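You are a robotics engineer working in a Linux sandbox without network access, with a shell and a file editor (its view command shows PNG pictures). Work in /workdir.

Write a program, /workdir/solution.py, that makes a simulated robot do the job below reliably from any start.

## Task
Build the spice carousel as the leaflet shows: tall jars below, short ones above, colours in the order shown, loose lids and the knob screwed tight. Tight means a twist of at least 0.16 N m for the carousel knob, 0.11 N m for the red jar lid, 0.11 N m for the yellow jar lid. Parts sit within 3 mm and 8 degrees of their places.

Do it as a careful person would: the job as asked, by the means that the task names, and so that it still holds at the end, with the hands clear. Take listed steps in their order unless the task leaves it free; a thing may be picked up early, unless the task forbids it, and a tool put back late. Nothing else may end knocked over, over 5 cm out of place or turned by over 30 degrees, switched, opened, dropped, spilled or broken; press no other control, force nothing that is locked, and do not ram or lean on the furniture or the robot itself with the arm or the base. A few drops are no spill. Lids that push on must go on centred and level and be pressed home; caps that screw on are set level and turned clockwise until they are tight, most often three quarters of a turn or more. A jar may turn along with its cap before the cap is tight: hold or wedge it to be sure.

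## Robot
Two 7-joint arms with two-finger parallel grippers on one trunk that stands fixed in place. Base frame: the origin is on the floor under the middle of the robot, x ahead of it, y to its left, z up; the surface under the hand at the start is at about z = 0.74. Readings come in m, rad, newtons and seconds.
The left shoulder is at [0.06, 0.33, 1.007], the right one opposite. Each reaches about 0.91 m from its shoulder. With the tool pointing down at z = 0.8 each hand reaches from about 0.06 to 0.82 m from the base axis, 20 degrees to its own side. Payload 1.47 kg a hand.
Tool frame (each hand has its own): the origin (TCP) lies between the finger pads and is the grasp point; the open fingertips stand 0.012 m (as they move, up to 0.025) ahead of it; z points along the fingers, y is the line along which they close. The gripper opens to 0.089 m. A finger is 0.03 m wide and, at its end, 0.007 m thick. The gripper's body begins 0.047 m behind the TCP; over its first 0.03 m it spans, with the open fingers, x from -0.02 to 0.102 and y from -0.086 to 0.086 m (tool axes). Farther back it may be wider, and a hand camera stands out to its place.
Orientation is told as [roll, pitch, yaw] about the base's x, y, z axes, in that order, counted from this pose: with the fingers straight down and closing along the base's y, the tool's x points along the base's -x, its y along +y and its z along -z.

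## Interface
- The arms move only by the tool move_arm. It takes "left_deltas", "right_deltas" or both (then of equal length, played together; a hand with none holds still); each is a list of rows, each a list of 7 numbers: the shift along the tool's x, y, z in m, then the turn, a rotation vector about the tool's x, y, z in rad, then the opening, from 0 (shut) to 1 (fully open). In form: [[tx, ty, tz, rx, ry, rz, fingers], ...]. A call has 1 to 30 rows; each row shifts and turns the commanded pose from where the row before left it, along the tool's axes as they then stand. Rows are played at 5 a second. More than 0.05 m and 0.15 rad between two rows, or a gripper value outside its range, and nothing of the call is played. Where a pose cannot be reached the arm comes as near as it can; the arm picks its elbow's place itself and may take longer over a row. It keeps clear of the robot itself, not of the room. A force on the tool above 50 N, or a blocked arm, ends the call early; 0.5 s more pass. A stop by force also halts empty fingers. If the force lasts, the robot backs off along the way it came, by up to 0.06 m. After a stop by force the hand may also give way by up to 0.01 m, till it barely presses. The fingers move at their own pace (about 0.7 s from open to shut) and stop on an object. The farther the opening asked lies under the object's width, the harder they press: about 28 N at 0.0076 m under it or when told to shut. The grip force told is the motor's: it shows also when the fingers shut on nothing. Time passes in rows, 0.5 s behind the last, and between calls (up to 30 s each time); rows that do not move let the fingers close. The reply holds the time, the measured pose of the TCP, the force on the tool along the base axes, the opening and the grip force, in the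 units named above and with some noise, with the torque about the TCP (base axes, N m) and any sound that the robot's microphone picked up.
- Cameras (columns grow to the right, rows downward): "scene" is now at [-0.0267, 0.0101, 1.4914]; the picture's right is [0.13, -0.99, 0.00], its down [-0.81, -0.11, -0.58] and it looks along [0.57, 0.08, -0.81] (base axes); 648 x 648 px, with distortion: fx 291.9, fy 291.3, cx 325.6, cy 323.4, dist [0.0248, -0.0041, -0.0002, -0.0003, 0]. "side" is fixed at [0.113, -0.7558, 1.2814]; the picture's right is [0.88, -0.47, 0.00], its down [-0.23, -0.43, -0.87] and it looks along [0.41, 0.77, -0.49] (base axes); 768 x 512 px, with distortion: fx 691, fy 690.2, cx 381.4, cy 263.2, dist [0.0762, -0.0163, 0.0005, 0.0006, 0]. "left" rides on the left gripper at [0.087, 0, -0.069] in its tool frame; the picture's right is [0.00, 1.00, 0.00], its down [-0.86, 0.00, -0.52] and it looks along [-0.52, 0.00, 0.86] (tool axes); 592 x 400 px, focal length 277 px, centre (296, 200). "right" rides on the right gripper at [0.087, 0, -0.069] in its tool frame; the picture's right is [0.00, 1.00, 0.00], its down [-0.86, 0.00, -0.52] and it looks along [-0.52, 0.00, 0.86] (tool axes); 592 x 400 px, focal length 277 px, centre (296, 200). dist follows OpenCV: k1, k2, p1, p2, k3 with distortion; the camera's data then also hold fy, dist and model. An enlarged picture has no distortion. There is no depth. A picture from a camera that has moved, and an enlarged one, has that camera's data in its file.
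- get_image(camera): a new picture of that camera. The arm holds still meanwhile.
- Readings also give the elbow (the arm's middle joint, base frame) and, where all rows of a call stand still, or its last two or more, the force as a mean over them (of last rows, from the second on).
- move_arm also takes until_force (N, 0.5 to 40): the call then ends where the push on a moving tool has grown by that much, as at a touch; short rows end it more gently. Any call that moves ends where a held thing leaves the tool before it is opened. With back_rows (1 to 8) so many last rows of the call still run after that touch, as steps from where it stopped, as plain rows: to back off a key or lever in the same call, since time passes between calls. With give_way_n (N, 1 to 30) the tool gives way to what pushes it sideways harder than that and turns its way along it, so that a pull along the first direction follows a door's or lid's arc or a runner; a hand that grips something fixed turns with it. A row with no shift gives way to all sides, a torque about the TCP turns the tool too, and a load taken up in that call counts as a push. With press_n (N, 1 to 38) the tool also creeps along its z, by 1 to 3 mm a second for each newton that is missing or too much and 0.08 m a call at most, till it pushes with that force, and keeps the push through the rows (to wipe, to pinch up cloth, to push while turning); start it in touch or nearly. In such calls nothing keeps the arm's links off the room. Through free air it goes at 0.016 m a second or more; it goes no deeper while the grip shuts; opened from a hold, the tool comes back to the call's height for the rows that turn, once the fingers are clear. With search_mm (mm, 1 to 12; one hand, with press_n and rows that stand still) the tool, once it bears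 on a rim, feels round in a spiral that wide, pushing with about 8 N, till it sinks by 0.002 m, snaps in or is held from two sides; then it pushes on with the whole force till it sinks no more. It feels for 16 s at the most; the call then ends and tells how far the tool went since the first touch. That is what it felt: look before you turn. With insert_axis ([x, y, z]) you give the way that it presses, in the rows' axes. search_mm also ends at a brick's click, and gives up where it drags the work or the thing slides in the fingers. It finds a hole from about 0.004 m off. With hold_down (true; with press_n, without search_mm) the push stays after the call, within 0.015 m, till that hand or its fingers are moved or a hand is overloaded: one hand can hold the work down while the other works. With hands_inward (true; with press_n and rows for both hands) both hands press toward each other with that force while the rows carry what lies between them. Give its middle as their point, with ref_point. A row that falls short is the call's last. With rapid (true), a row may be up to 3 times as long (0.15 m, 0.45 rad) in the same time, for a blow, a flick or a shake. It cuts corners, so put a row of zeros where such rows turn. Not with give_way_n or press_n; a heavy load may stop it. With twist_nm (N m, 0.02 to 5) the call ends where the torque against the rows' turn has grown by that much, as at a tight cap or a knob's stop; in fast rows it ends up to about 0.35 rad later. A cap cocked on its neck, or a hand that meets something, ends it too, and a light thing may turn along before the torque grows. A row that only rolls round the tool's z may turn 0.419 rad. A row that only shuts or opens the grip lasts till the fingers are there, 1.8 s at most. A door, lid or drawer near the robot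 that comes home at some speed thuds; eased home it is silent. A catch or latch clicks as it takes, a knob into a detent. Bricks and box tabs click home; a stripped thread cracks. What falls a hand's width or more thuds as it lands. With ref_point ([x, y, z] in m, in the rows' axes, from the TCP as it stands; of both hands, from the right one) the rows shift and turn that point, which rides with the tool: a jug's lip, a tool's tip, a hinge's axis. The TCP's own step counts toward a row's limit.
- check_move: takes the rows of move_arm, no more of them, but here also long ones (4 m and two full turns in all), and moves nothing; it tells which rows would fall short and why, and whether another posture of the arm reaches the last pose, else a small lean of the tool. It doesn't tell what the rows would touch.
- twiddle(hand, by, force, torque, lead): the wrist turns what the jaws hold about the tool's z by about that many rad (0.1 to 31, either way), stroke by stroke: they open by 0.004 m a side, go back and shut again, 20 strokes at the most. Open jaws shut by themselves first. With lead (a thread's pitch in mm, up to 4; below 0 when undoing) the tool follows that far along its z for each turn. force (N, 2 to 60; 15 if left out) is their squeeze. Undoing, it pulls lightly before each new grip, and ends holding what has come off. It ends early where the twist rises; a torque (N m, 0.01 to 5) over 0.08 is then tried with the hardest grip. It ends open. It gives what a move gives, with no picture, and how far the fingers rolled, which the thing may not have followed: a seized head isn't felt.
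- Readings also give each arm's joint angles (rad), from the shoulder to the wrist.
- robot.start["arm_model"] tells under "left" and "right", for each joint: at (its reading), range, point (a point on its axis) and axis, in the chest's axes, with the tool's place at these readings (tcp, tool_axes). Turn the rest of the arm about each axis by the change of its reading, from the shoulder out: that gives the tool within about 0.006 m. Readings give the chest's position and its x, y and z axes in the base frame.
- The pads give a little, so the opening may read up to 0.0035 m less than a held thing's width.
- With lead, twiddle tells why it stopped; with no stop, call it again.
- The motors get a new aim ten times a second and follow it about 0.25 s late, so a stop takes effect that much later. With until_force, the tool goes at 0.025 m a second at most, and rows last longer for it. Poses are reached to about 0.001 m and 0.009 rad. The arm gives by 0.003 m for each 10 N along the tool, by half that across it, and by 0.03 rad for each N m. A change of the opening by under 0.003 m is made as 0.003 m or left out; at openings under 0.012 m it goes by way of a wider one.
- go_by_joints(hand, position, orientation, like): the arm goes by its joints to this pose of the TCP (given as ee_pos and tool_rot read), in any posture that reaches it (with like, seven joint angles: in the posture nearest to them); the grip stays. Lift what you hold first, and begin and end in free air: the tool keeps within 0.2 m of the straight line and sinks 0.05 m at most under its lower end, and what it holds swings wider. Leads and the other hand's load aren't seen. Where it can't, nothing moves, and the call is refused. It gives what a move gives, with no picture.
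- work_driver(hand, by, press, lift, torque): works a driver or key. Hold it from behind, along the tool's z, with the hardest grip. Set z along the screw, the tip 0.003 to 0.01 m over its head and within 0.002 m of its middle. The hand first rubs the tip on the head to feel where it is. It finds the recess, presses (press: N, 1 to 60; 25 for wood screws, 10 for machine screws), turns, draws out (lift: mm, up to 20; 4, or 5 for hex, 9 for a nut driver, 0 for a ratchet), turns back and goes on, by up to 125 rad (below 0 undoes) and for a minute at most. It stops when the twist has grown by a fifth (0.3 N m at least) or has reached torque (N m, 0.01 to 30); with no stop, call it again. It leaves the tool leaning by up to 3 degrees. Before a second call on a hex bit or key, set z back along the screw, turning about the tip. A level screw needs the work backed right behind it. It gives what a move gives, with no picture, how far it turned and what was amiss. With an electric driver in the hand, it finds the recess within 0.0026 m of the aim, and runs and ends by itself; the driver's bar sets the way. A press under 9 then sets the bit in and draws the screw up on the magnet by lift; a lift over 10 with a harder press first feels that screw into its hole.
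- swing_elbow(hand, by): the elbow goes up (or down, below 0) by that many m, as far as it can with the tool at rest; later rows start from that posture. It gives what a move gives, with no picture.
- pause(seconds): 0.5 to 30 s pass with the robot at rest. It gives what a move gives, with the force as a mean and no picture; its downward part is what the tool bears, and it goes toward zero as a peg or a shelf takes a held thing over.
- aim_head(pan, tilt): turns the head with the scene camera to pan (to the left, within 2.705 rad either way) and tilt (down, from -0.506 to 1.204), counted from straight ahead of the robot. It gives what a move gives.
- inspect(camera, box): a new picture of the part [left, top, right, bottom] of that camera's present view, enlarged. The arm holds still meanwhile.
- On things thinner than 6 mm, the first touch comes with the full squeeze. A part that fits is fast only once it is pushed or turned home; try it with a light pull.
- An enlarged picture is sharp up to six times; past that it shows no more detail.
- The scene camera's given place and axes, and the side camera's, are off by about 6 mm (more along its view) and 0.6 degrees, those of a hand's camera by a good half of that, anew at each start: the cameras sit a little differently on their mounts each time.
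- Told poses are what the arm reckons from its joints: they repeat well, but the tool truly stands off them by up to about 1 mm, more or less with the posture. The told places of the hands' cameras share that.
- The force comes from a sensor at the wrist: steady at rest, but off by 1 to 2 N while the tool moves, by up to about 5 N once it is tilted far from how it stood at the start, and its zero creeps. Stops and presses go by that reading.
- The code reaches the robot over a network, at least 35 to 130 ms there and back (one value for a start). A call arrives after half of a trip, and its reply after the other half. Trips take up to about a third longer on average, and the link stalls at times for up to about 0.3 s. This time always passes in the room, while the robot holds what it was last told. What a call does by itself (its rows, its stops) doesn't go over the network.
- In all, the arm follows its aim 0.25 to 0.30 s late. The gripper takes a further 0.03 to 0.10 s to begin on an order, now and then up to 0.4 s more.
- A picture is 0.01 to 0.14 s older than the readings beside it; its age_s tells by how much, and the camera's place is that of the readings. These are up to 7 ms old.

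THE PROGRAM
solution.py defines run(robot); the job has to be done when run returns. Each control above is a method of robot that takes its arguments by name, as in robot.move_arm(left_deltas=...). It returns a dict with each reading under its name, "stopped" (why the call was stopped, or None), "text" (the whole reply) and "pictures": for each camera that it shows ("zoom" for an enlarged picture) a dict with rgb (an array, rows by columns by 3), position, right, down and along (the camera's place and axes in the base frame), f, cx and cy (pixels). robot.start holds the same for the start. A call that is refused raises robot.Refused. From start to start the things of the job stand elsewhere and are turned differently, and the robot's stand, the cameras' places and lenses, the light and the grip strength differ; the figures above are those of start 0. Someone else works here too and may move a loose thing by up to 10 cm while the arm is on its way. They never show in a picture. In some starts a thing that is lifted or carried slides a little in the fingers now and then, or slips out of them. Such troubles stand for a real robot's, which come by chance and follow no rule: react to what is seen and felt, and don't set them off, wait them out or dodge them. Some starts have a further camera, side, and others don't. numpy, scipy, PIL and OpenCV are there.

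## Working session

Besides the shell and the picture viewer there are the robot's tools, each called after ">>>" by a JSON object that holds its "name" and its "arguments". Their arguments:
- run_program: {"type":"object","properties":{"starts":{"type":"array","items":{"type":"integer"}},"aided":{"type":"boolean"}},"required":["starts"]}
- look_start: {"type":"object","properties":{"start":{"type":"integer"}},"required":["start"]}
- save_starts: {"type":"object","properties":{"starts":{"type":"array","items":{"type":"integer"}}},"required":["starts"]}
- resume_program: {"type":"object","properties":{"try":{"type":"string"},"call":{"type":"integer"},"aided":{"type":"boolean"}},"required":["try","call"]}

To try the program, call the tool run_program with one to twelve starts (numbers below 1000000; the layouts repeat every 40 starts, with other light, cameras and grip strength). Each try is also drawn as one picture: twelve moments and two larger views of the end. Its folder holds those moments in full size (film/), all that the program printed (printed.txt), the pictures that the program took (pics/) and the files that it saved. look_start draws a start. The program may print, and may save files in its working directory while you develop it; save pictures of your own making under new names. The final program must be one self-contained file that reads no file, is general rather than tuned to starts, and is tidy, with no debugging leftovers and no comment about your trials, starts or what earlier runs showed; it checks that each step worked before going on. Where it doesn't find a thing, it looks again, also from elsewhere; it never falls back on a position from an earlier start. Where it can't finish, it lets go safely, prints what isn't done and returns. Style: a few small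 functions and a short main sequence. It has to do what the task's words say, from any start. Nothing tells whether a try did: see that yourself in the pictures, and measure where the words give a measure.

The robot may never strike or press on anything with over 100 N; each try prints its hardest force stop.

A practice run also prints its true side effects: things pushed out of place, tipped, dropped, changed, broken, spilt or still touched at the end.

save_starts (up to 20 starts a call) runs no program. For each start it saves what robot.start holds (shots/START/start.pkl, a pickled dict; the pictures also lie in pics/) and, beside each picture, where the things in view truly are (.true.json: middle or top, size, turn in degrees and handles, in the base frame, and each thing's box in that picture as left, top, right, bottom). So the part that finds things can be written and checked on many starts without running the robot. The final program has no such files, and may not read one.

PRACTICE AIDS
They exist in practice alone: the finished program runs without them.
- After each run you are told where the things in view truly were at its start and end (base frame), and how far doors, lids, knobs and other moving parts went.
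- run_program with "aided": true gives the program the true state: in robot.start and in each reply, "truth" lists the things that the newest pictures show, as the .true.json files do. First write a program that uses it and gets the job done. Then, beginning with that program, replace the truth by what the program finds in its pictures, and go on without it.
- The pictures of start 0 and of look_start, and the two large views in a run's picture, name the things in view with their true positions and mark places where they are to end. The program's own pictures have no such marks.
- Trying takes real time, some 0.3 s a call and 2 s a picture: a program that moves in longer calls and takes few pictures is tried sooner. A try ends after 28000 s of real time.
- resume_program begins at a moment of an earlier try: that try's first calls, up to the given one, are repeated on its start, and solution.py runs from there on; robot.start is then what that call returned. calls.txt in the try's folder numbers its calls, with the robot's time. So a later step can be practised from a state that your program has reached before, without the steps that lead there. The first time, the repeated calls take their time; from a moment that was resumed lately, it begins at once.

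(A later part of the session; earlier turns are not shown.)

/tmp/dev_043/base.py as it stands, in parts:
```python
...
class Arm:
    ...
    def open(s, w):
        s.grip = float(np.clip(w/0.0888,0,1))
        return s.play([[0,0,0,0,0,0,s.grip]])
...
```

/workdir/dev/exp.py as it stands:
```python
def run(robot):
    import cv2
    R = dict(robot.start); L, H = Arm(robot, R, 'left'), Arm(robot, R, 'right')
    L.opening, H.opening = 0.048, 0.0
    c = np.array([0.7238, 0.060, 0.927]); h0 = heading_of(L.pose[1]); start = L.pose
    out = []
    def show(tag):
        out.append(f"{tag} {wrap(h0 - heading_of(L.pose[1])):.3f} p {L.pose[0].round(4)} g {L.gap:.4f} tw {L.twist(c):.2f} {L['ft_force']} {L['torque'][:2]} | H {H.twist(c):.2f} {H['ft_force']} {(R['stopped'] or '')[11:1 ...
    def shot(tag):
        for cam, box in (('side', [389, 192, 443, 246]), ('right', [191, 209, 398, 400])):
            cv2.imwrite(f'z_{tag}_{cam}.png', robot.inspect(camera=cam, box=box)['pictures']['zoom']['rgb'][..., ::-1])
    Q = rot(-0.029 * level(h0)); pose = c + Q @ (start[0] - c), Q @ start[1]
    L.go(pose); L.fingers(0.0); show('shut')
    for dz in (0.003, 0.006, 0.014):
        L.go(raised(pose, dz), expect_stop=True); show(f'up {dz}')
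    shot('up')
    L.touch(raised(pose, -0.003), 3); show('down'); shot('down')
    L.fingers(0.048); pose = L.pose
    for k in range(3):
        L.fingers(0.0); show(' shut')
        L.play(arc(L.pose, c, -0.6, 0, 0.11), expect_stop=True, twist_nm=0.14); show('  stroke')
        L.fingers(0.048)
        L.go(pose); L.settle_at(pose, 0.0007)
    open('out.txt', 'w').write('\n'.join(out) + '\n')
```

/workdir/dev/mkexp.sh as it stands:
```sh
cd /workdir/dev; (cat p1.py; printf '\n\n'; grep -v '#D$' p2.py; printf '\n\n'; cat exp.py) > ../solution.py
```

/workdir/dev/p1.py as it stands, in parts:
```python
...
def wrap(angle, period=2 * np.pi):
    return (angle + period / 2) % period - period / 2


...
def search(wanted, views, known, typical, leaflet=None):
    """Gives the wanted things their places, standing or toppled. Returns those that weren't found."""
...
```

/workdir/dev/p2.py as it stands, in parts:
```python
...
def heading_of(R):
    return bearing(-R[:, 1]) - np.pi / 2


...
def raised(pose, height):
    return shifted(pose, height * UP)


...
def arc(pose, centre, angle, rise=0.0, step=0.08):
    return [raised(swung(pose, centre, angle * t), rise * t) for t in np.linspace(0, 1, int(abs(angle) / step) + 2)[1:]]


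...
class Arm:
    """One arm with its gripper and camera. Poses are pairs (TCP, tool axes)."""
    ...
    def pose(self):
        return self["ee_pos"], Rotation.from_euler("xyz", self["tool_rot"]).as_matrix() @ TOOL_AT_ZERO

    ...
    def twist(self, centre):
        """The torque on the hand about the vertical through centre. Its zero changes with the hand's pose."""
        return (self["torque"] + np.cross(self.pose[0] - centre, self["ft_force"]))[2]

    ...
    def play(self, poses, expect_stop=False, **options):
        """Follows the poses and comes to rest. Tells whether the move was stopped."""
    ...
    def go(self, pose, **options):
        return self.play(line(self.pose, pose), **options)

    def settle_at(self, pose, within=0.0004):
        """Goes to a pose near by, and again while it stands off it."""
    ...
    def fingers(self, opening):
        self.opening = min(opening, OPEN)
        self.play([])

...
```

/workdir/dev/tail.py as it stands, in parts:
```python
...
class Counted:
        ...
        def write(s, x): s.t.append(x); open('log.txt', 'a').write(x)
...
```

>>> {"name": "resume_program", "arguments": {"try": "046_start74", "call": 920}}

```text
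start 74: the program ran to its end; ended at 1365 s after 25 calls; force stops 0; side effects: spice jar chili is still touched; spice jar chili lid is still touched; picture: runs/055_start74/film.png
truly, at the start (base frame, m): carousel foot middle [0.774, 0.093, 0.831], turned -89.0 degrees; glide ring middle [0.558, 0.15, 0.75], turned 130.0 degrees; spacer sleeve middle [0.509, -0.036, 0.781], turned 115.0 degrees; carousel tray middle [0.845, 0.316, 0.761], turned -159.0 degrees; paprika jar middle [0.61, 0.588, 0.761], turned 7.0 degrees; cumin jar middle [0.643, 0.211, 0.787], turned 96.0 degrees; oregano jar middle [0.546, 0.516, 0.788], turned 86.0 degrees; salt jar middle [0.717, 0.468, 0.788], turned 173.0 degrees; pepper jar middle [0.622, 0.141, 0.788], turned 4.0 degrees; garlic jar middle [0.677, 0.276, 0.788], turned -159.0 degrees; carousel tray middle [0.786, -0.122, 0.761], turned -89.0 degrees; chili jar middle [0.66, -0.184, 0.772], turned -101.0 degrees; turmeric jar middle [0.533, -0.288, 0.773], turned -135.0 degrees; coriander jar middle [0.645, -0.029, 0.773], turned -116.0 degrees; thyme jar middle [0.613, -0.297, 0.773], turned 169.0 degrees; cloves jar middle [0.584, -0.166, 0.773], turned -55.0 degrees
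truly, at the end (base frame, m): carousel foot middle [0.774, 0.092, 0.831], turned -89.0 degrees; spacer sleeve middle [0.775, 0.093, 0.837], turned 126.0 degrees; carousel tray middle [0.774, 0.092, 0.787], turned -41.0 degrees; paprika jar middle [0.717, 0.103, 0.818], turned 28.0 degrees; cumin jar middle [0.737, 0.049, 0.818], turned 163.0 degrees; oregano jar middle [0.793, 0.037, 0.819], turned 167.0 degrees; salt jar middle [0.832, 0.08, 0.819], turned -40.0 degrees; pepper jar middle [0.813, 0.134, 0.819], turned 149.0 degrees; garlic jar middle [0.756, 0.147, 0.819], turned 138.0 degrees; carousel tray middle [0.774, 0.092, 0.887], turned 63.0 degrees; chili jar middle [0.724, 0.06, 0.903], turned 73.0 degrees; turmeric jar middle [0.777, 0.034, 0.904], turned 11.0 degrees; coriander jar middle [0.826, 0.065, 0.904], turned 27.0 degrees; thyme jar middle [0.823, 0.123, 0.904], turned -22.0 degrees; cloves jar middle [0.772, 0.15, 0.904], turned 132.0 degrees; ginger jar middle [0.723, 0.119, 0.904], turned -174.0 degrees
```

```bash
cd /workdir; cd runs/$(ls -t runs | head -1); cat out.txt; python3 -c "
import cv2,numpy as np
ims=[cv2.resize(cv2.imread(f'z_{t}_{c}.png'),(600,600)) for t in ('up','down') for c in ('side','right')]
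cv2.imwrite('/tmp/m.png',np.vstack([np.hstack(ims[:2]),np.hstack(ims[2:])]))"
```

```text
shut 0.000 p [0.7187 0.0604 0.9525] g 0.0425 tw -0.11 [ 0.7  1.2 -0.1] [-0.16  0.05] | H -0.14 [-1.1  0.3  1.1] 
up 0.003 -0.001 p [0.7196 0.0598 0.9529] g 0.0425 tw -0.10 [-0.6  2.  -1.6] [-0.14  0.11] | H -0.11 [ 0.3 -0.5  1.2] 
up 0.006 0.001 p [0.72   0.0595 0.9567] g 0.0425 tw -0.08 [-1.5  1.9 -6.2] [-0.11  0.1 ] | H -0.13 [ 1.2 -0.7  5.5] 
up 0.014 -0.001 p [0.7197 0.0597 0.9684] g 0.0425 tw -0.08 [ 0.7  1.2 -0.3] [-0.16  0.05] | H -0.12 [-1.1  0.5  1. ] 
down -0.001 p [0.7199 0.0601 0.959 ] g 0.0425 tw -0.06 [ 0.4  0.9 -0.3] [-0.12  0.04] | H -0.16 [-1.4  0.3  1.2] row 1 (
 shut -0.002 p [0.7197 0.0603 0.958 ] g 0.0422 tw -0.07 [ 0.5  1.  -0.4] [-0.13  0.03] | H -0.19 [-1.   0.4  0.3] 
  stroke 0.323 p [0.7201 0.0618 0.957 ] g 0.0422 tw -0.22 [0.  0.5 1.9] [-0.19  0.16] | H -0.08 [ 0.  -0.1 -0.6] row 5 (
 shut -0.003 p [0.7197 0.0604 0.9587] g 0.0422 tw -0.10 [ 0.5  1.5 -0.1] [-0.17  0.06] | H -0.13 [-0.9 -0.2 -0.1] 
  stroke 0.086 p [0.7197 0.0608 0.9586] g 0.0422 tw -0.12 [-0.1  0.4  1.1] [-0.08  0.06] | H -0.20 [-0.4  0.4  0. ] row 3 (
 shut 0.000 p [0.7194 0.0606 0.9577] g 0.0425 tw -0.06 [2.5 1.3 2. ] [-0.08  0.02] | H -0.19 [-2.4 -0.1 -1.2] 
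  stroke 0.133 p [0.7194 0.0606 0.9578] g 0.0425 tw -0.15 [1.9 1.4 0.9] [-0.17 -0.04] | H -0.12 [-2.3 -0.1 -1.8] row 3 (
```

View /tmp/m.png

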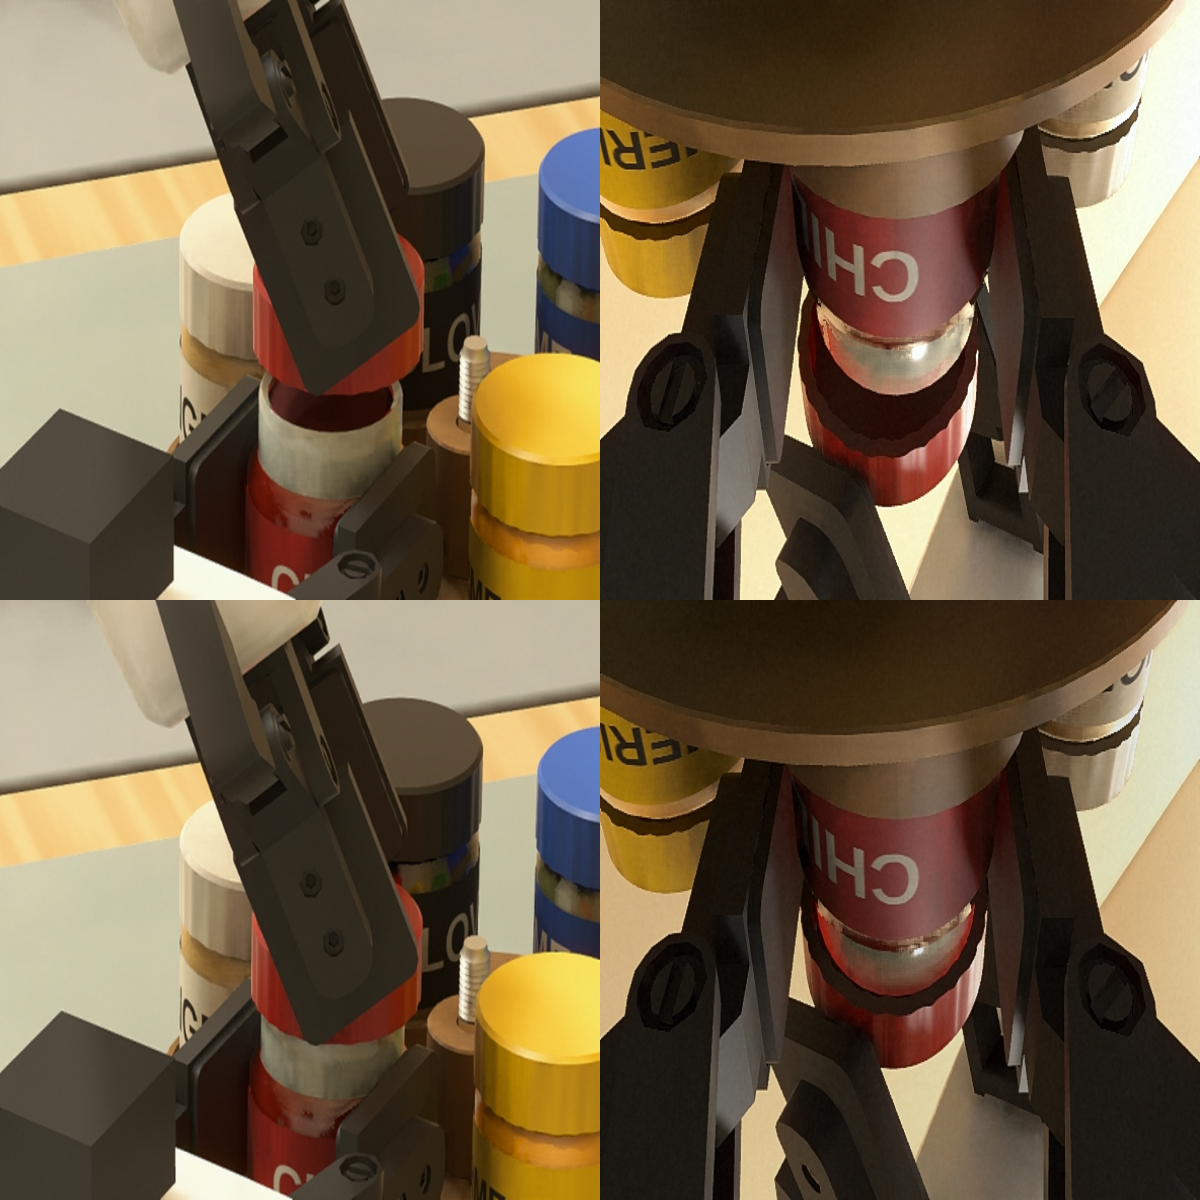

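```bash
cd /workdir; cat > /tmp/tab.py <<'E'
import glob,re
for f in sorted(glob.glob('runs/04[0346]_*/log.txt')):
    cur=None; 
    for l in open(f):
        if l.startswith('=='): step=l; cur=dict(by=[],T=[],low=cur['low'] if cur else None,hand=cur['hand'] if cur else None,on=cur['on'] if cur else None)
        m=re.search(r'turn (\S+) by (\w+) (\w+) jar',l)
        if m: cur['by'].append(m[2][0]+m[1])
        m=re.search(r'lowered (\w+) (\[.*?\]) (\[.*?\])',l)
        if m: cur['low']=m[1][0]+m[3]
        m=re.search(r'in hand \S+ (\[.*?\])',l)
        if m: cur['hand']=m[1]
        m=re.search(r'tight after (\S+)',l)
        if m and 'short' in step and not cur['T']:
            cur['T'].append(m[1]); print(f[5:-8], m[1], ' '.join(cur['by']), cur['low'], cur['hand'])
E
python3 /tmp/tab.py | sort -k2 -n | sed 's/  */ /g'
```

```text
043_start74 0.05 y0.395 F[-0.1 0.7 1.9] [-0.3 0.1 0.1]
046_start74 0.8 y1.23 r1.218 F[1. 1.2 2.4] [-0.4 -0.1 -0.9]
044_start101 4.21 r0.379 F[-0.6 -0.3 3. ] [-1.1 -0.2 -0.9]
046_start101 4.87 b-0.869 y-0.852 g-0.829 F[0.6 0.7 3.3] [-1.3 -0.7 -1.3]
044_start107 5.96 r0.185 F[-0.7 -0.6 3.4] [-0.3 -0. -0.5]
040_start50 6.02 b-1.005 y-1.017 w-1.001 F[-1.1 -0.4 3.5] [ 0.5 0.4 -0.5]
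044_start110 6.3 r-0.881 F[-0.7 -0.2 1.3] [-0.9 -0.1 0.1]
046_start114 6.3 b-0.881 b-0.871 F[-1.2 -0.8 3.2] [-0.5 0. -0.3]
046_start116 6.3 w-0.937 T[-0.2 -0.3 1.4] [ 0.3 0.1 -0.8]
046_start117 6.3 r-0.998 b-0.995 w-1.047 F[-1.3 -0.6 3.5] [ 0.3 -0. 0. ]
043_start57 6.31 w1.158 F[ 0.3 -0.8 3.3] [-1.4 -0.3 -2.4]
043_start91 6.31 r-0.687 F[-0.9 -1.4 3.9] [ 0.3 0.1 -1.9]
044_start102 6.31 b1.028 F[-0.2 0.5 2.6] [-0.9 -0. -0.9]
040_start46 6.32 w0.674 F[-1.1 -0.5 3.1] [-0.2 0.2 -1.1]
043_start64 6.32 w1.145 b1.193 r-0.165 F[0. 0.6 4.1] [ 0.3 -0.3 -1.7]
043_start65 6.32 b0.858 b0.857 F[-0.1 -1.2 3.5] [-0.6 -0.4 -1.6]
044_start104 6.32 w1.18 b1.17 F[-0.6 -0.1 3.3] [ 0.1 0. -1. ]
040_start45 6.33 r0.177 F[-0.8 -1.1 3.8] [-0.6 -0.4 -0.6]
040_start51 6.33 w-0.882 r-0.891 F[-0.2 -0.2 2.6] [-0.2 0.1 -0.2]
043_start95 6.33 b1.126 b1.144 F[0.7 0. 2.7] [ 1.6 -0.1 3. ]
044_start109 6.33 y0.149 F[-0.8 -0.9 1.1] [-0.6 0.4 -0.8]
044_start59 6.33 w1.114 b1.124 F[-0.8 0.4 3. ] [ 0.3 -0. 0. ]
046_start50 6.33 y-0.786 F[-1.4 -0.5 4.2] [-0.1 -0.6 -1.7]
043_start49 6.34 w-0.79 F[-0.9 1.1 3.1] [-0.3 -0.4 -0.8]
044_start106 6.34 b1.176 b1.208 F[ 0.7 -0.5 4.1] [-0.9 -0.1 -0.5]
046_start107 6.34 y-0.775 F[-0.5 0.2 3.1] [-0.8 -0.3 -0.4]
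046_start115 6.34 b1.047 w1.068 F[-0.2 0.6 2.3] [-0.5 -0.4 -1. ]
043_start63 6.35 w-0.868 F[-1.1 -0.6 3.3] [ 0.1 -0.9 -1. ]
044_start108 6.35 y-0.765 y-0.242 y0.753 F[-1.1 -1.2 2.5] [-0.3 -0.4 -0.1]
046_start103 6.35 r0.424 F[-2.8 0. 3.3] [ 0.4 0.1 -0.3]
046_start113 6.35 w-0.653 y0.756 F[-1.5 -0.7 -0.4] [4.6 2.1 8.3]
040_start39 6.36 b-0.659 F[-0.6 -1.3 3.2] [-0. 0.3 -0.6]
040_start47 6.36 w1.106 b1.119 F[0.2 1.2 3.2] [-1.8 1.5 -1.5]
040_start48 6.36 b-0.831 g-0.868 F[-0.4 -0.8 3.8] [-1.1 -0.2 -1.6]
044_start105 6.36 y-1.247 g-1.281 F[ 0.4 -0.6 2.5] [-0.4 -0.7 -1. ]
046_start111 6.38 g-1.171 F[-2.1 -0.7 4. ] [-1.1 0.2 -1.4]
046_start112 6.38 g1.307 F[-1.1 0.2 4. ] [-0.5 -0.5 -0.8]
043_start58 6.39 w0.308 F[-0.3 -0.7 2.7] [-0.6 -0.5 -1.5]
044_start100 6.39 r-0.664 F[-0.9 -0.7 3.1] [-0.7 0.1 -1.2]
040_start52 6.43 w1.115 b1.106 F[ 0.1 -0.1 2.7] [-0.6 0.3 -1.2]
040_start55 6.43 r-0.855 F[-0.5 0.9 2.1] [ 0.3 0.1 -0.2]
040_start40 6.48 w0.925 g0.924 b0.929 F[0.5 0.5 3.1] [-2.8 0.9 -1.8]
043_start69 6.51 g1.263 F[ 0.3 -0.7 4.1] [-1.8 -0.2 -0.7]
040_start56 6.53 b0.711 b0.709 F[0.9 0.2 2.9] [-0.5 0.2 -1.3]
040_start43 6.55 r0.236 F[-0.5 -0.3 3.2] [-0.6 -0.4 -1.3]
043_start76 6.62 r0.415 F[-1.4 -0.8 3.4] [-0. 0.2 0. ]
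```

```bash
cd /workdir; for r in 046_start114 046_start101; do sed -n '/^== 23/,/^== 24/p' runs/$r/log.txt | cut -c1-150 | grep -v "turn .* by\|refit wood"; done; sed -n '/steadied/p' runs/043_start74/log.txt | tail -3; awk '$1>=905 && $1<=921 {print $1, $9,$10,$11}' runs/046_start74/joints.txt
```

```text
== 23 red lid of the short jar call 866 clock 1258.7 real 958
[866/117] crew 1.09 left turn -1.76 hold 3 sweep 0.79
[871/118]    refit black short jar 0.97 [1.2 2.4] -0.5 [0.719  0.0834 0.8775] [-0.033 -0.022] -0.856
[889/120]    refit blue short jar 1.22 [0.7 0.4] 1.0 [0.7864 0.1493 0.8761] [0.    0.013] -1.763
[905/121]    swung right [-1.   1.2  1.8  2.6  0.3 -0.9  1.7] [ 0.4  0.1  0.   2.6  0.  -1.   2.9] [-0. -0.  1.]
[910/122]    steady sees 0.98 [-1.6  0.4  0.4] [-0.0042  0.0073]
[917/122]    rim False -3.0 [-0.6 -0.4 -1.2] 0.0461
[918/122]    steadied 0.042 [-0.8 -0.3  1. ] [0.711  0.0521 0.9021]
[922/123]    refit red short jar 1.02 [-0.3  1.7] 1.8 [0.7237 0.0633 0.8773] [-0.001 -0.017] -2.624
[963/123]    stroke 6.22 0.79 True -0.209 [-0.9 -0.5 -0.2] 0.9499
[967/123]    stroke 6.29 0.25 True -0.031 [-1.  -0.8 -0.3] 0.9494
[970/123]    stroke 6.3 0.25 True -0.05 [-1.  -1.1 -0.4] 0.9496
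[970/123] tight after 6.3
[978/124]    refit red short jar 1.0 [ 0.1 -0.3] 0.1 [0.7255 0.0644 0.8766] [-0.014 -0.002] -2.599
== 24 short jars call 980 clock 1435.3 real 1123
== 23 red lid of the short jar call 775 clock 1204.3 real 1064
[775/112] crew 1.02 left turn -1.74 hold 0 sweep 1.05
[780/113]    refit blue short jar 1.16 [0.  1.1] 0.1 [0.6043 0.0538 0.8762] [-0.004 -0.004] -0.897
[794/115]    refit yellow short jar 1.18 [1.1 0.6] -1.5 [ 0.6848 -0.0306  0.8778] [-0.03  -0.006] -1.774
[805/116]    swung right [-0.8 -1.1  1.2  2.8 -0.3 -0.8 -2. ] [ 0.7 -0.1  0.   2.8  0.  -1.  -2.9] [ 0.  0. -0.]
[810/117]    steady sees 0.54 [-1.3903  1.388   0.0961] [0.0352 0.0216]
Trouble: the hand met something on its way to the red short jar
[820/117] resurvey
[855/131]    confirm wood knob 0.45 [ 2.7 -4.9 -3. ] 1.356 wood
[855/131] crew 1.03 right turn -0.83 hold 0 sweep 1.05
[860/132]    refit green short jar 1.08 [1.  1.2] 0.3 [ 0.6928 -0.0181  0.8767] [-0.01  -0.008] -2.585
[874/133]    swung left [-0.8 -1.2  1.2  2.8 -0.3 -0.7 -1.8] [ 0.8 -0.1  0.   2.8  0.  -1.  -2.8] [-0.  0.  0.]
[880/134]    steady sees 0.97 [-0.2  2.4  1.6] [0.0254 0.0052]
[887/134]    rim False -3.8 [ 0.   0.  -2.4] 0.0464
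[888/134]    steadied 0.042 [-0.3 -0.2 -2.6] [0.5683 0.0284 0.9026]
[892/135]    refit red short jar 1.0 [ 0.6 -1.9] 3.0 [0.5834 0.0198 0.8764] [-0.011  0.004] 2.898
[910/135]    stroke 4.18 1.05 True -0.021 [1.9 0.3 0.4] 0.9492
[914/135]    stroke 4.42 0.25 False 0.05 [2.  0.2 0.3] 0.9486
[917/135]    stroke 4.51 1.05 True -0.03 [1.8 0.3 0.5] 0.9491
[923/135]    stroke 4.76 0.25 True -0.05 [1.7 0.5 0.3] 0.9487
[927/135]    stroke 4.87 0.25 True -0.03 [1.6 0.2 0.4] 0.949
[927/135] tight after 4.87
Trouble: the red lid stuck before it was seated
[961/135] resurvey
[996/149]    shows? red short jar 0.8 red
[996/149] crew 1.03 right turn -0.36 hold 0 sweep 1.05
[1001/150]    refit white short jar 1.06 [-0.1 -0. ] 0.1 [0.6219 0.0625 0.8763] [-0.005  0.004] 2.938
[1018/151]    swung left [-1.2  1.3  2.   2.8  0.4 -0.9  1.7] [ 0.3 -0.1  0.   2.8  0.  -1.1  2.9] [ 0. -1.  1.]
[1023/152]    steady sees 0.56 [1.8 0.4 2.1] [0.0753 0.0061]
[1030/152]    rim False -3.8 [ 0.6  0.1 -0.4] 0.0456
[1031/152]    steadied 0.042 [ 1.1 -0.8 -0.7] [0.579  0.0502 0.9028]
[1035/153]    refit red short jar 1.11 [-0.4  0.9] 2.6 [0.5889 0.0362 0.8763] [-0.027  0.022] 2.6
[1070/153]    stroke 6.52 1.05 True -0.12 [2.3 0.  0.7] 0.9485
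[1076/153]    stroke 6.73 0.25 True 0.02 [ 1.9 -0.1  0.6] 0.9473
[1080/153]    stroke 6.75 0.25 True -0.181 [ 2.2 -0.2  0.7] 0.9478
[1080/153] tight after 6.75
[1088/154]    refit red short jar 1.06 [-2.4  2.9] 1.3 [0.5882 0.0391 0.8776] [ 0.011 -0.003] 2.616
== 24 short jars call 1090 clock 1727.9 real 1453
[889/118]    steadied 0.0429 [-0.8  0.   0.2] [0.7114 0.05   0.9028]
[993/136]    steadied 0.0429 [-1.2  0.1  2. ] [0.7247 0.0398 0.9027]
[1098/154]    steadied 0.0444 [-0.3 -1.6  1.4] [0.7407 0.0251 0.9012]
905 0.360 0.540 1.070
906 0.360 0.540 1.070
907 0.606 0.263 1.015
909 0.721 0.063 0.993
912 0.719 0.059 0.993
913 0.720 0.059 0.951
914 0.719 0.059 0.952
915 0.720 0.059 0.952
916 0.719 0.058 0.951
917 0.719 0.058 0.951
918 0.719 0.059 0.952
919 0.720 0.059 0.951
920 0.719 0.059 0.952
921 0.720 0.060 0.951
```

```bash
cd /workdir; awk '$1>=922 && $1<=936 {print $1, $9,$10,$11,$12,$13,$14}' runs/046_start114/joints.txt; echo; awk '$1>=912 && $1<=923 {print $1, $9,$10,$11,$12,$13,$14}' runs/046_start74/joints.txt
```

```text
924 0.721 0.063 0.992 -0.018 0.497 2.857
925 0.719 0.063 0.953 -0.018 0.497 2.857
926 0.719 0.064 0.952 -0.018 0.497 2.857
927 0.720 0.062 0.952 -0.026 0.494 2.861
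928 0.720 0.064 0.952 -0.017 0.499 2.857
929 0.720 0.064 0.952 -0.018 0.497 2.857
930 0.720 0.062 0.953 -0.018 0.497 2.857
931 0.720 0.064 0.952 -0.018 0.497 2.864
932 0.722 0.066 0.952 -0.019 0.494 2.081
933 0.722 0.066 0.952 -0.019 0.494 2.081
934 0.720 0.062 0.952 -0.018 0.497 2.855
935 0.719 0.064 0.952 -0.019 0.499 2.856
936 0.720 0.063 0.952 -0.016 0.490 2.866

912 0.719 0.059 0.993 -0.029 0.496 2.854
913 0.720 0.059 0.951 -0.029 0.496 2.854
914 0.719 0.059 0.952 -0.033 0.503 2.850
915 0.720 0.059 0.952 -0.030 0.494 2.862
916 0.719 0.058 0.951 -0.033 0.503 2.850
917 0.719 0.058 0.951 -0.033 0.503 2.850
918 0.719 0.059 0.952 -0.030 0.496 2.853
919 0.720 0.059 0.951 -0.030 0.496 2.853
920 0.719 0.059 0.952 -0.033 0.505 2.859
921 0.720 0.060 0.951 -0.035 0.504 2.662
922 0.720 0.060 0.952 -0.035 0.503 2.669
923 0.720 0.060 0.952 -0.032 0.503 2.853
```

```bash
cd /workdir/dev; sed -i 's/c = np.array(\[0.7238, 0.060, 0.927\])/c = np.array([0.7237, 0.0633, 0.927])/; s/Q = rot(-0.029 \* level(h0))/Q = rot(-0.018 * level(h0))/' exp.py; python3 - <<'E'
s=open('/workdir/dev/exp.py').read()
s=s.replace("""        for cam, box in (('side', [389, 192, 443, 246]), ('right', [191, 209, 398, 400])):
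""","""        for cam, box in (('right', [191, 209, 398, 400]),):
""").replace("    L.go(pose); L.fingers(0.0); show('shut')","    shot('a'); L.go(pose); L.fingers(0.0); show('shut')")
open('/workdir/dev/exp.py','w').write(s)
E
bash mkexp.sh
```

```text
(no output)
```

>>> {"name": "resume_program", "arguments": {"try": "046_start114", "call": 931}}

```text
start 114: the program ran to its end; ended at 1385 s after 26 calls; force stops 0; side effects: spice jar chili is still touched; picture: runs/056_start114/film.png
truly, at the start (base frame, m): carousel foot middle [0.774, 0.093, 0.831], turned -89.0 degrees; glide ring middle [0.558, 0.15, 0.75], turned 130.0 degrees; spacer sleeve middle [0.509, -0.036, 0.781], turned 115.0 degrees; carousel tray middle [0.845, 0.316, 0.761], turned -159.0 degrees; paprika jar middle [0.61, 0.588, 0.761], turned 7.0 degrees; cumin jar middle [0.643, 0.211, 0.787], turned 96.0 degrees; oregano jar middle [0.546, 0.516, 0.788], turned 86.0 degrees; salt jar middle [0.717, 0.468, 0.788], turned 173.0 degrees; pepper jar middle [0.622, 0.141, 0.788], turned 4.0 degrees; garlic jar middle [0.677, 0.276, 0.788], turned -159.0 degrees; carousel tray middle [0.786, -0.122, 0.761], turned -89.0 degrees; chili jar middle [0.66, -0.184, 0.772], turned -101.0 degrees; turmeric jar middle [0.533, -0.288, 0.773], turned -135.0 degrees; coriander jar middle [0.645, -0.029, 0.773], turned -116.0 degrees; thyme jar middle [0.613, -0.297, 0.773], turned 169.0 degrees; cloves jar middle [0.584, -0.166, 0.773], turned -55.0 degrees
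truly, at the end (base frame, m): carousel foot middle [0.774, 0.093, 0.831], turned -89.0 degrees; glide ring middle [0.775, 0.093, 0.768], turned -134.0 degrees; spacer sleeve middle [0.774, 0.092, 0.837], turned 98.0 degrees; carousel tray middle [0.774, 0.092, 0.787], turned -47.0 degrees; paprika jar middle [0.719, 0.108, 0.818], turned 39.0 degrees; cumin jar middle [0.732, 0.053, 0.818], turned 162.0 degrees; oregano jar middle [0.786, 0.036, 0.819], turned 167.0 degrees; salt jar middle [0.83, 0.076, 0.819], turned -46.0 degrees; pepper jar middle [0.818, 0.132, 0.819], turned 144.0 degrees; garlic jar middle [0.761, 0.149, 0.819], turned 132.0 degrees; carousel tray middle [0.775, 0.092, 0.887], turned 179.0 degrees; chili jar middle [0.724, 0.063, 0.902], turned 178.0 degrees; turmeric jar middle [0.775, 0.034, 0.904], turned 144.0 degrees; coriander jar middle [0.825, 0.064, 0.905], turned 169.0 degrees; thyme jar middle [0.825, 0.12, 0.905], turned 70.0 degrees; cloves jar middle [0.776, 0.15, 0.904], turned -145.0 degrees
```

```bash
cd /workdir; cd runs/$(ls -t runs | head -1); cat out.txt; python3 -c "
import cv2,numpy as np
ims=[cv2.resize(cv2.imread(f),(600,600)) for f in ('z_a_right.png','../051_start74/z_a_right.png','z_up_right.png','z_down_right.png')]
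cv2.imwrite('/tmp/m.png',np.vstack([np.hstack(ims[:2]),np.hstack(ims[2:])]))"
```

```text
shut -0.000 p [0.7198 0.0637 0.9522] g 0.0428 tw 0.05 [-0.9 -0.3 -0.3] [ 0.12 -0.14] | H 0.05 [-0.3 -0.7  1.2] 
up 0.003 -0.000 p [0.7197 0.0644 0.9528] g 0.0428 tw 0.02 [-1.  -0.7 -0.6] [ 0.09 -0.16] | H 0.01 [-0.5 -0.3  1.3] 
up 0.006 -0.001 p [0.7194 0.0636 0.9594] g 0.0428 tw 0.04 [-1.1 -0.5 -0.7] [ 0.08 -0.18] | H 0.02 [-0.5 -0.3  1.2] 
up 0.014 -0.002 p [0.7207 0.0639 0.9657] g 0.0428 tw 0.04 [-0.8 -0.7 -0.5] [ 0.13 -0.14] | H 0.03 [-0.5 -0.4  1.2] 
down 0.008 p [0.7193 0.0639 0.9522] g 0.0428 tw 0.05 [-0.7 -0.8  0.3] [ 0.14 -0.18] | H 0.02 [-0.7 -0.3  0.3] row 2 (
 shut 0.008 p [0.7192 0.0639 0.9522] g 0.0428 tw 0.05 [-1.  -0.5  1.5] [ 0.12 -0.15] | H -0.00 [-0.6 -0.5 -0.3] 
  stroke 0.611 p [0.7205 0.0662 0.9521] g 0.0428 tw 0.05 [-0.3 -0.9  0. ] [ 0.12 -0.15] | H 0.01 [-1.2  0.2  0.4] 
 shut 0.005 p [0.7194 0.0639 0.9518] g 0.0424 tw 0.03 [-1.  -0.3 -0.3] [ 0.11 -0.17] | H 0.03 [-0.7 -0.7  0.3] 
  stroke 0.605 p [0.7206 0.0658 0.9514] g 0.0424 tw 0.06 [-0.6  0.2 -0.2] [ 0.12 -0.15] | H 0.06 [-1.2 -1.1  0.3] 
 shut 0.003 p [0.7189 0.0641 0.9524] g 0.0428 tw 0.04 [-0.8 -0.4 -0.3] [ 0.12 -0.13] | H 0.04 [-0.7 -0.8  0.2] 
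  stroke 0.606 p [0.7204 0.0662 0.952 ] g 0.0428 tw 0.02 [-0.8 -0.2 -0.3] [ 0.16 -0.13] | H 0.05 [-0.6 -0.7  0.8] 
```

View /tmp/m.png

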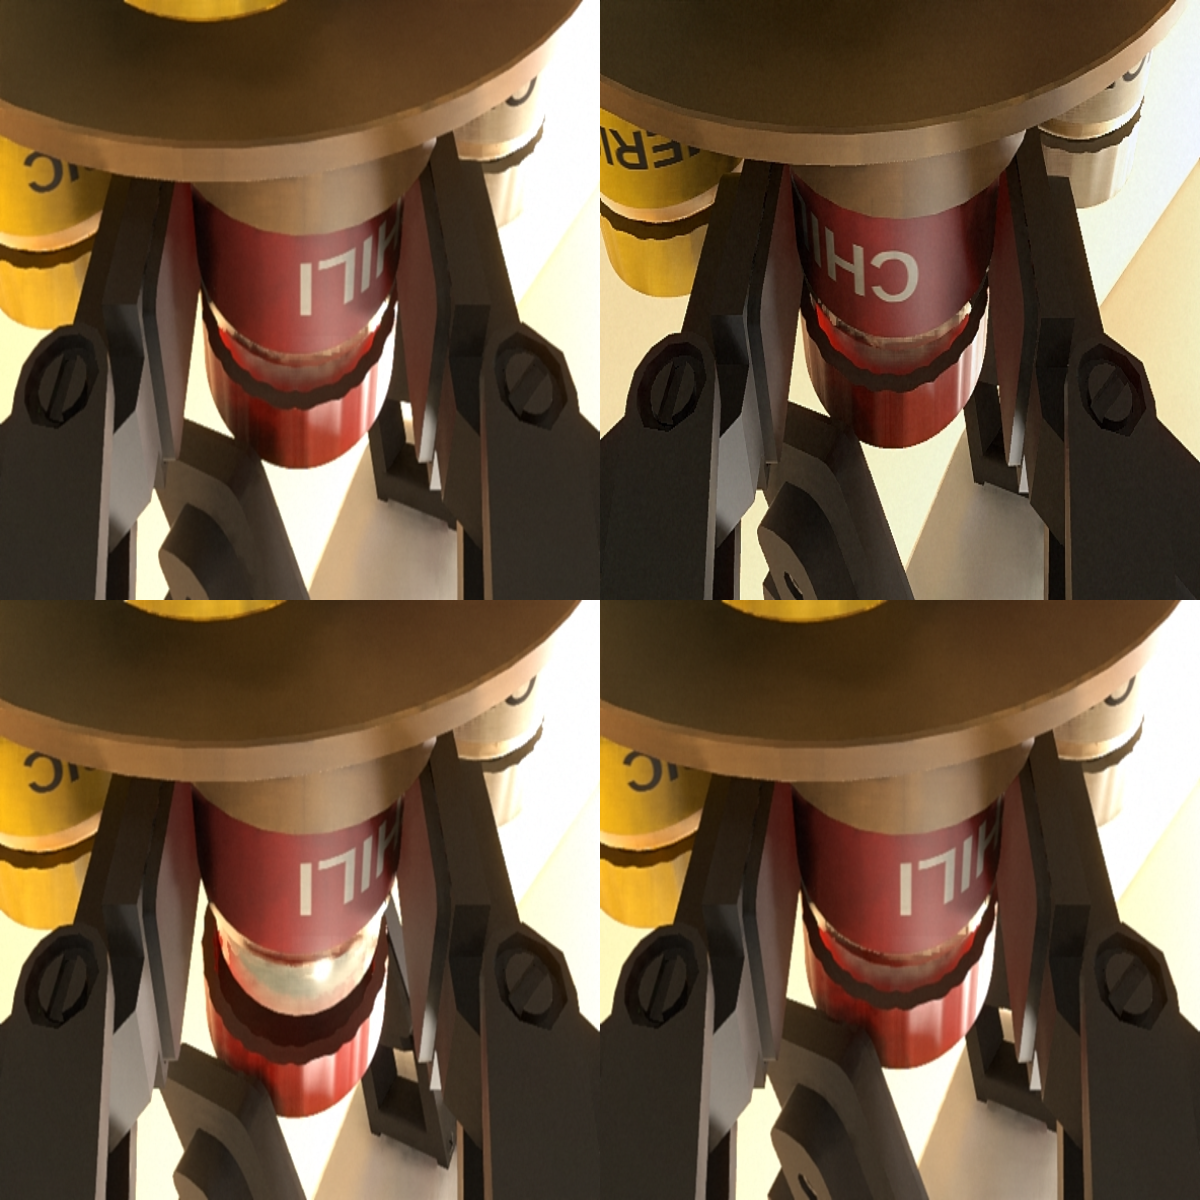

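```bash
cd /workdir/dev; cp exp.py /tmp/exp_lift.py; cat > exp.py <<'E'
def run(robot):
    R = dict(robot.start); L, H = Arm(robot, R, 'left'), Arm(robot, R, 'right')
    L.opening, H.opening = 0.048, 0.0
    L.go(raised(L.pose, 0.05))
E
bash mkexp.sh
```

```text
(no output)
```

>>> {"name": "resume_program", "arguments": {"try": "046_start74", "call": 920}}

```text
start 74: the program ran to its end; ended at 1341 s after 1 calls; force stops 0; side effects: spice jar chili is still touched; spice jar chili lid is still touched; picture: runs/057_start74/film.png
truly, at the start (base frame, m): carousel foot middle [0.774, 0.093, 0.831], turned -89.0 degrees; glide ring middle [0.558, 0.15, 0.75], turned 130.0 degrees; spacer sleeve middle [0.509, -0.036, 0.781], turned 115.0 degrees; carousel tray middle [0.845, 0.316, 0.761], turned -159.0 degrees; paprika jar middle [0.61, 0.588, 0.761], turned 7.0 degrees; cumin jar middle [0.643, 0.211, 0.787], turned 96.0 degrees; oregano jar middle [0.546, 0.516, 0.788], turned 86.0 degrees; salt jar middle [0.717, 0.468, 0.788], turned 173.0 degrees; pepper jar middle [0.622, 0.141, 0.788], turned 4.0 degrees; garlic jar middle [0.677, 0.276, 0.788], turned -159.0 degrees; carousel tray middle [0.786, -0.122, 0.761], turned -89.0 degrees; chili jar middle [0.66, -0.184, 0.772], turned -101.0 degrees; turmeric jar middle [0.533, -0.288, 0.773], turned -135.0 degrees; coriander jar middle [0.645, -0.029, 0.773], turned -116.0 degrees; thyme jar middle [0.613, -0.297, 0.773], turned 169.0 degrees; cloves jar middle [0.584, -0.166, 0.773], turned -55.0 degrees
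truly, at the end (base frame, m): carousel foot middle [0.774, 0.092, 0.831], turned -89.0 degrees; spacer sleeve middle [0.775, 0.093, 0.837], turned 127.0 degrees; carousel tray middle [0.774, 0.092, 0.787], turned -41.0 degrees; paprika jar middle [0.717, 0.103, 0.818], turned 28.0 degrees; cumin jar middle [0.737, 0.049, 0.818], turned 163.0 degrees; oregano jar middle [0.793, 0.037, 0.819], turned 167.0 degrees; salt jar middle [0.832, 0.08, 0.819], turned -40.0 degrees; pepper jar middle [0.813, 0.134, 0.819], turned 149.0 degrees; garlic jar middle [0.756, 0.147, 0.819], turned 138.0 degrees; carousel tray middle [0.774, 0.092, 0.887], turned 62.0 degrees; chili jar middle [0.724, 0.06, 0.903], turned 74.0 degrees; turmeric jar middle [0.775, 0.034, 0.904], turned 9.0 degrees; coriander jar middle [0.826, 0.063, 0.904], turned 25.0 degrees; thyme jar middle [0.824, 0.122, 0.904], turned -23.0 degrees; cloves jar middle [0.773, 0.15, 0.904], turned 131.0 degrees; ginger jar middle [0.724, 0.12, 0.904], turned -175.0 degrees
```

```bash
cd /workdir/dev; cat > exp.py <<'E'
def run(robot):
    R = dict(robot.start); L, H = Arm(robot, R, 'left'), Arm(robot, R, 'right')
    L.opening, H.opening = 0.048, 0.0
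    c = np.array([0.7238, 0.060, 0.927]); h0 = heading_of(L.pose[1]); start = L.pose
    out = []
    def show(tag):
        out.append(f"{tag} {wrap(h0 - heading_of(L.pose[1])):.3f} tw {L.twist(c):.2f} {L['ft_force']} | H {H.pose[0].round(4)} {H.gap} {H.twist(c):.2f} {H['ft_force']} {(R['stopped'] or '')[11:18]}")
    hp = H.pose
    H.fingers(0.047); H.go(raised(hp, -0.004)); H.settle_at(raised(hp, -0.004)); H.fingers(0.0); show('low')
    for k in range(2):
        L.fingers(0.0)
        L.play(arc(L.pose, c, -0.6, 0, 0.11), expect_stop=True, twist_nm=0.14); show('  stroke')
        L.fingers(0.048)
        L.go(start); L.settle_at(start, 0.0007)
    L.go(raised(L.pose, 0.05))
    open('out.txt', 'w').write('\n'.join(out) + '\n')
E
bash mkexp.sh
```

```text
(no output)
```

>>> {"name": "resume_program", "arguments": {"try": "046_start74", "call": 920}}

```text
start 74: the program ran to its end; ended at 1360 s after 15 calls; force stops 0; side effects: spice jar chili is still touched; picture: runs/058_start74/film.png
truly, at the start (base frame, m): carousel foot middle [0.774, 0.093, 0.831], turned -89.0 degrees; glide ring middle [0.558, 0.15, 0.75], turned 130.0 degrees; spacer sleeve middle [0.509, -0.036, 0.781], turned 115.0 degrees; carousel tray middle [0.845, 0.316, 0.761], turned -159.0 degrees; paprika jar middle [0.61, 0.588, 0.761], turned 7.0 degrees; cumin jar middle [0.643, 0.211, 0.787], turned 96.0 degrees; oregano jar middle [0.546, 0.516, 0.788], turned 86.0 degrees; salt jar middle [0.717, 0.468, 0.788], turned 173.0 degrees; pepper jar middle [0.622, 0.141, 0.788], turned 4.0 degrees; garlic jar middle [0.677, 0.276, 0.788], turned -159.0 degrees; carousel tray middle [0.786, -0.122, 0.761], turned -89.0 degrees; chili jar middle [0.66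, -0.184, 0.772], turned -101.0 degrees; turmeric jar middle [0.533, -0.288, 0.773], turned -135.0 degrees; coriander jar middle [0.645, -0.029, 0.773], turned -116.0 degrees; thyme jar middle [0.613, -0.297, 0.773], turned 169.0 degrees; cloves jar middle [0.584, -0.166, 0.773], turned -55.0 degrees
truly, at the end (base frame, m): carousel foot middle [0.774, 0.092, 0.831], turned -89.0 degrees; spacer sleeve middle [0.775, 0.093, 0.837], turned 126.0 degrees; carousel tray middle [0.775, 0.092, 0.787], turned -41.0 degrees; paprika jar middle [0.717, 0.103, 0.818], turned 28.0 degrees; cumin jar middle [0.737, 0.049, 0.818], turned 163.0 degrees; oregano jar middle [0.793, 0.037, 0.819], turned 167.0 degrees; salt jar middle [0.832, 0.08, 0.819], turned -40.0 degrees; pepper jar middle [0.813, 0.134, 0.819], turned 149.0 degrees; garlic jar middle [0.756, 0.147, 0.819], turned 138.0 degrees; carousel tray middle [0.774, 0.092, 0.887], turned 62.0 degrees; chili jar middle [0.724, 0.061, 0.903], turned 74.0 degrees; turmeric jar middle [0.776, 0.034, 0.904], turned 9.0 degrees; coriander jar middle [0.826, 0.064, 0.904], turned 25.0 degrees; thyme jar middle [0.824, 0.122, 0.904], turned -23.0 degrees; cloves jar middle [0.773, 0.15, 0.904], turned 131.0 degrees; ginger jar middle [0.724, 0.12, 0.904], turned -175.0 degrees
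```

```bash
cd /workdir; cd runs/$(ls -t runs | head -1); cat out.txt
```

```text
low 0.000 tw -0.09 [0.8 1.2 0.1] | H [0.7116 0.0487 0.8965] 0.0411 -0.11 [-0.9  0.1  0.2] 
  stroke 0.603 tw -0.08 [ 2.5  3.  -0.3] | H [0.7113 0.0484 0.8965] 0.0411 -0.15 [-2.2 -1.4  0.1] 
  stroke 0.600 tw -0.10 [1.6 1.8 0.9] | H [0.7112 0.0486 0.8963] 0.0411 -0.18 [-2.3 -0.6  0.2] 
```

```bash
cd /workdir/dev; cat > exp.py <<'E'
def run(robot):
    R = dict(robot.start); L, H = Arm(robot, R, 'left'), Arm(robot, R, 'right')
    L.opening, H.opening = 0.048, 0.0
    c = np.array([0.7238, 0.060, 0.927]); h0 = heading_of(L.pose[1]); start = L.pose
    out = []
    def show(tag):
        out.append(f"{tag} {wrap(h0 - heading_of(L.pose[1])):.3f} tw {L.twist(c):.2f} {L['ft_force']} | H {H.pose[0].round(4)} {H.gap} {H.twist(c):.2f} {H['ft_force']} {(R['stopped'] or '')[11:18]}")
    hp = H.pose
    for dz in (0, -0.0015, -0.003, -0.0045, -0.003, -0.0015, 0, 0.0015, 0.003):
        H.fingers(0.047); H.settle_at(raised(hp, dz + 0.003), 0.001); H.go(raised(hp, dz)); H.settle_at(raised(hp, dz), 0.0007); H.fingers(0.0)
        L.fingers(0.0)
        L.play(arc(L.pose, c, -0.35, 0, 0.11), expect_stop=True, twist_nm=0.14); show(f'{dz}')
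        L.fingers(0.048)
        L.go(start); L.settle_at(start, 0.001)
    L.go(raised(L.pose, 0.05))
    open('out.txt', 'w').write('\n'.join(out) + '\n')
E
bash mkexp.sh
```

```text
(no output)
```

>>> {"name": "resume_program", "arguments": {"try": "046_start74", "call": 920}}

```text
start 74: the program ran to its end; ended at 1441 s after 86 calls; force stops 0; side effects: spice jar chili is still touched; spice jar chili lid is still touched; picture: runs/059_start74/film.png
truly, at the start (base frame, m): carousel foot middle [0.774, 0.093, 0.831], turned -89.0 degrees; glide ring middle [0.558, 0.15, 0.75], turned 130.0 degrees; spacer sleeve middle [0.509, -0.036, 0.781], turned 115.0 degrees; carousel tray middle [0.845, 0.316, 0.761], turned -159.0 degrees; paprika jar middle [0.61, 0.588, 0.761], turned 7.0 degrees; cumin jar middle [0.643, 0.211, 0.787], turned 96.0 degrees; oregano jar middle [0.546, 0.516, 0.788], turned 86.0 degrees; salt jar middle [0.717, 0.468, 0.788], turned 173.0 degrees; pepper jar middle [0.622, 0.141, 0.788], turned 4.0 degrees; garlic jar middle [0.677, 0.276, 0.788], turned -159.0 degrees; carousel tray middle [0.786, -0.122, 0.761], turned -89.0 degrees; chili jar middle [0.66, -0.184, 0.772], turned -101.0 degrees; turmeric jar middle [0.533, -0.288, 0.773], turned -135.0 degrees; coriander jar middle [0.645, -0.029, 0.773], turned -116.0 degrees; thyme jar middle [0.613, -0.297, 0.773], turned 169.0 degrees; cloves jar middle [0.584, -0.166, 0.773], turned -55.0 degrees
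truly, at the end (base frame, m): carousel foot middle [0.774, 0.092, 0.831], turned -89.0 degrees; spacer sleeve middle [0.775, 0.093, 0.837], turned 127.0 degrees; carousel tray middle [0.775, 0.092, 0.787], turned -41.0 degrees; paprika jar middle [0.717, 0.102, 0.818], turned 29.0 degrees; cumin jar middle [0.737, 0.049, 0.818], turned 164.0 degrees; oregano jar middle [0.794, 0.037, 0.819], turned 168.0 degrees; salt jar middle [0.832, 0.081, 0.819], turned -39.0 degrees; pepper jar middle [0.812, 0.135, 0.819], turned 150.0 degrees; garlic jar middle [0.755, 0.147, 0.819], turned 138.0 degrees; carousel tray middle [0.774, 0.092, 0.887], turned 64.0 degrees; chili jar middle [0.725, 0.06, 0.903], turned 74.0 degrees; turmeric jar middle [0.777, 0.034, 0.904], turned 11.0 degrees; coriander jar middle [0.827, 0.065, 0.904], turned 27.0 degrees; thyme jar middle [0.823, 0.123, 0.904], turned -21.0 degrees; cloves jar middle [0.771, 0.15, 0.904], turned 133.0 degrees; ginger jar middle [0.723, 0.119, 0.904], turned -173.0 degrees
```

```bash
cd /workdir; cd runs/$(ls -t runs | head -1); cat out.txt; cd /workdir/dev; grep -n "def hand_boxes" -A22 p1.py; grep -n "def tip_reach" -A4 p1.py
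```

```text
0 0.035 tw -0.48 [-0.1  2.1 -0.1] | H [0.7113 0.0477 0.9012] 0.0411 0.20 [0.3 0.  0.3] row 2 (
-0.0015 0.348 tw -0.10 [ 1.4  1.9 -0.4] | H [0.7118 0.0477 0.8997] 0.0411 -0.18 [-1.9 -0.4  0.4] 
-0.003 0.351 tw -0.08 [ 0.6  3.3 -0.2] | H [0.7112 0.0474 0.8977] 0.0411 -0.17 [-1.1 -2.4  0.3] 
-0.0045 0.346 tw -0.08 [ 3.   3.7 -0.6] | H [0.7114 0.0479 0.896 ] 0.0411 -0.16 [-2.9 -2.5  0.1] 
-0.003 0.353 tw -0.09 [ 2.5  4.6 -0.6] | H [0.7119 0.0474 0.8983] 0.0411 -0.17 [-2.6 -3.2  0.2] 
-0.0015 0.016 tw -0.19 [-0.2 -0.1  0.3] | H [0.7113 0.0473 0.8995] 0.0411 -0.09 [0.2 0.9 0.6] row 2 (
0 0.012 tw -0.20 [-0.5  1.5  0.2] | H [0.7123 0.0477 0.9014] 0.0411 -0.07 [0.  0.1 0.1] row 2 (
0.0015 0.008 tw -0.24 [-2.   1.7  0.9] | H [0.7118 0.0471 0.9025] 0.0411 0.01 [ 1.6 -0.9  0.1] row 2 (
0.003 0.025 tw -0.37 [-1.2  2.8  0.1] | H [0.7116 0.0478 0.9045] 0.0411 0.19 [ 1.4 -1.6 -0.1] row 2 (
179:def hand_boxes(gap):
180-    """The +y half of the hand as boxes (x0, x1, y0, y1, z0, z1) in the tool frame, fingers first."""
181-    h, t = gap / 2, tip_reach(gap)
182-    return np.array([
183-        [-0.015, 0.015, h, h + 0.007, t - 0.038, t], [-0.009, 0.009, h, h + 0.013, t - 0.038, t - 0.008],
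184-        [-0.014, 0.014, h - 0.002, h + 0.019, -0.047, t - 0.038], [-0.007, 0.007, h, h + 0.033, -0.047, -0.028],
185-        [-0.007, 0.007, 0, 0.055 + 0.35 * gap, -0.07, -0.038], [-0.025, 0.029, 0, 0.051, -0.085, -0.047],
186-        [-0.037, 0.037, 0, 0.052, -0.22, -0.085], [-0.056, 0, 0, 0.017, -0.119, -0.082],
187-        [0.075, 0.112, 0, 0.013, -0.096, -0.062], [0.035, 0.08, 0, 0.007, -0.125, -0.086],
188-        [-0.06, 0.06, 0, 0.06, -0.3, -0.2]])
189-
190-
191-def box_corners(boxes):
192-    """The corners of the boxes and of their mirror images."""
193-    corners = np.stack([boxes[:, [i, j, k]] for i in (0, 1) for j in (2, 3) for k in (4, 5)], 1)
194-    return np.vstack([corners, corners * [1, -1, 1]])
195-
196-
197-# ---------------------------------------------------------------- seeing
198-
199-CAMERA_AT = np.array([0.0867, 0.0, -0.0688])
200-CAMERA_AXES = rot([0, -0.5435, 0]) @ rot([0, 0, np.pi / 2])
201-
174:def tip_reach(gap):
175-    """How far the fingertips stand ahead of the TCP at this opening."""
176-    return np.sqrt(0.0547 ** 2 - (gap / 2 - 0.0094) ** 2) - 0.030
177-
178-
```

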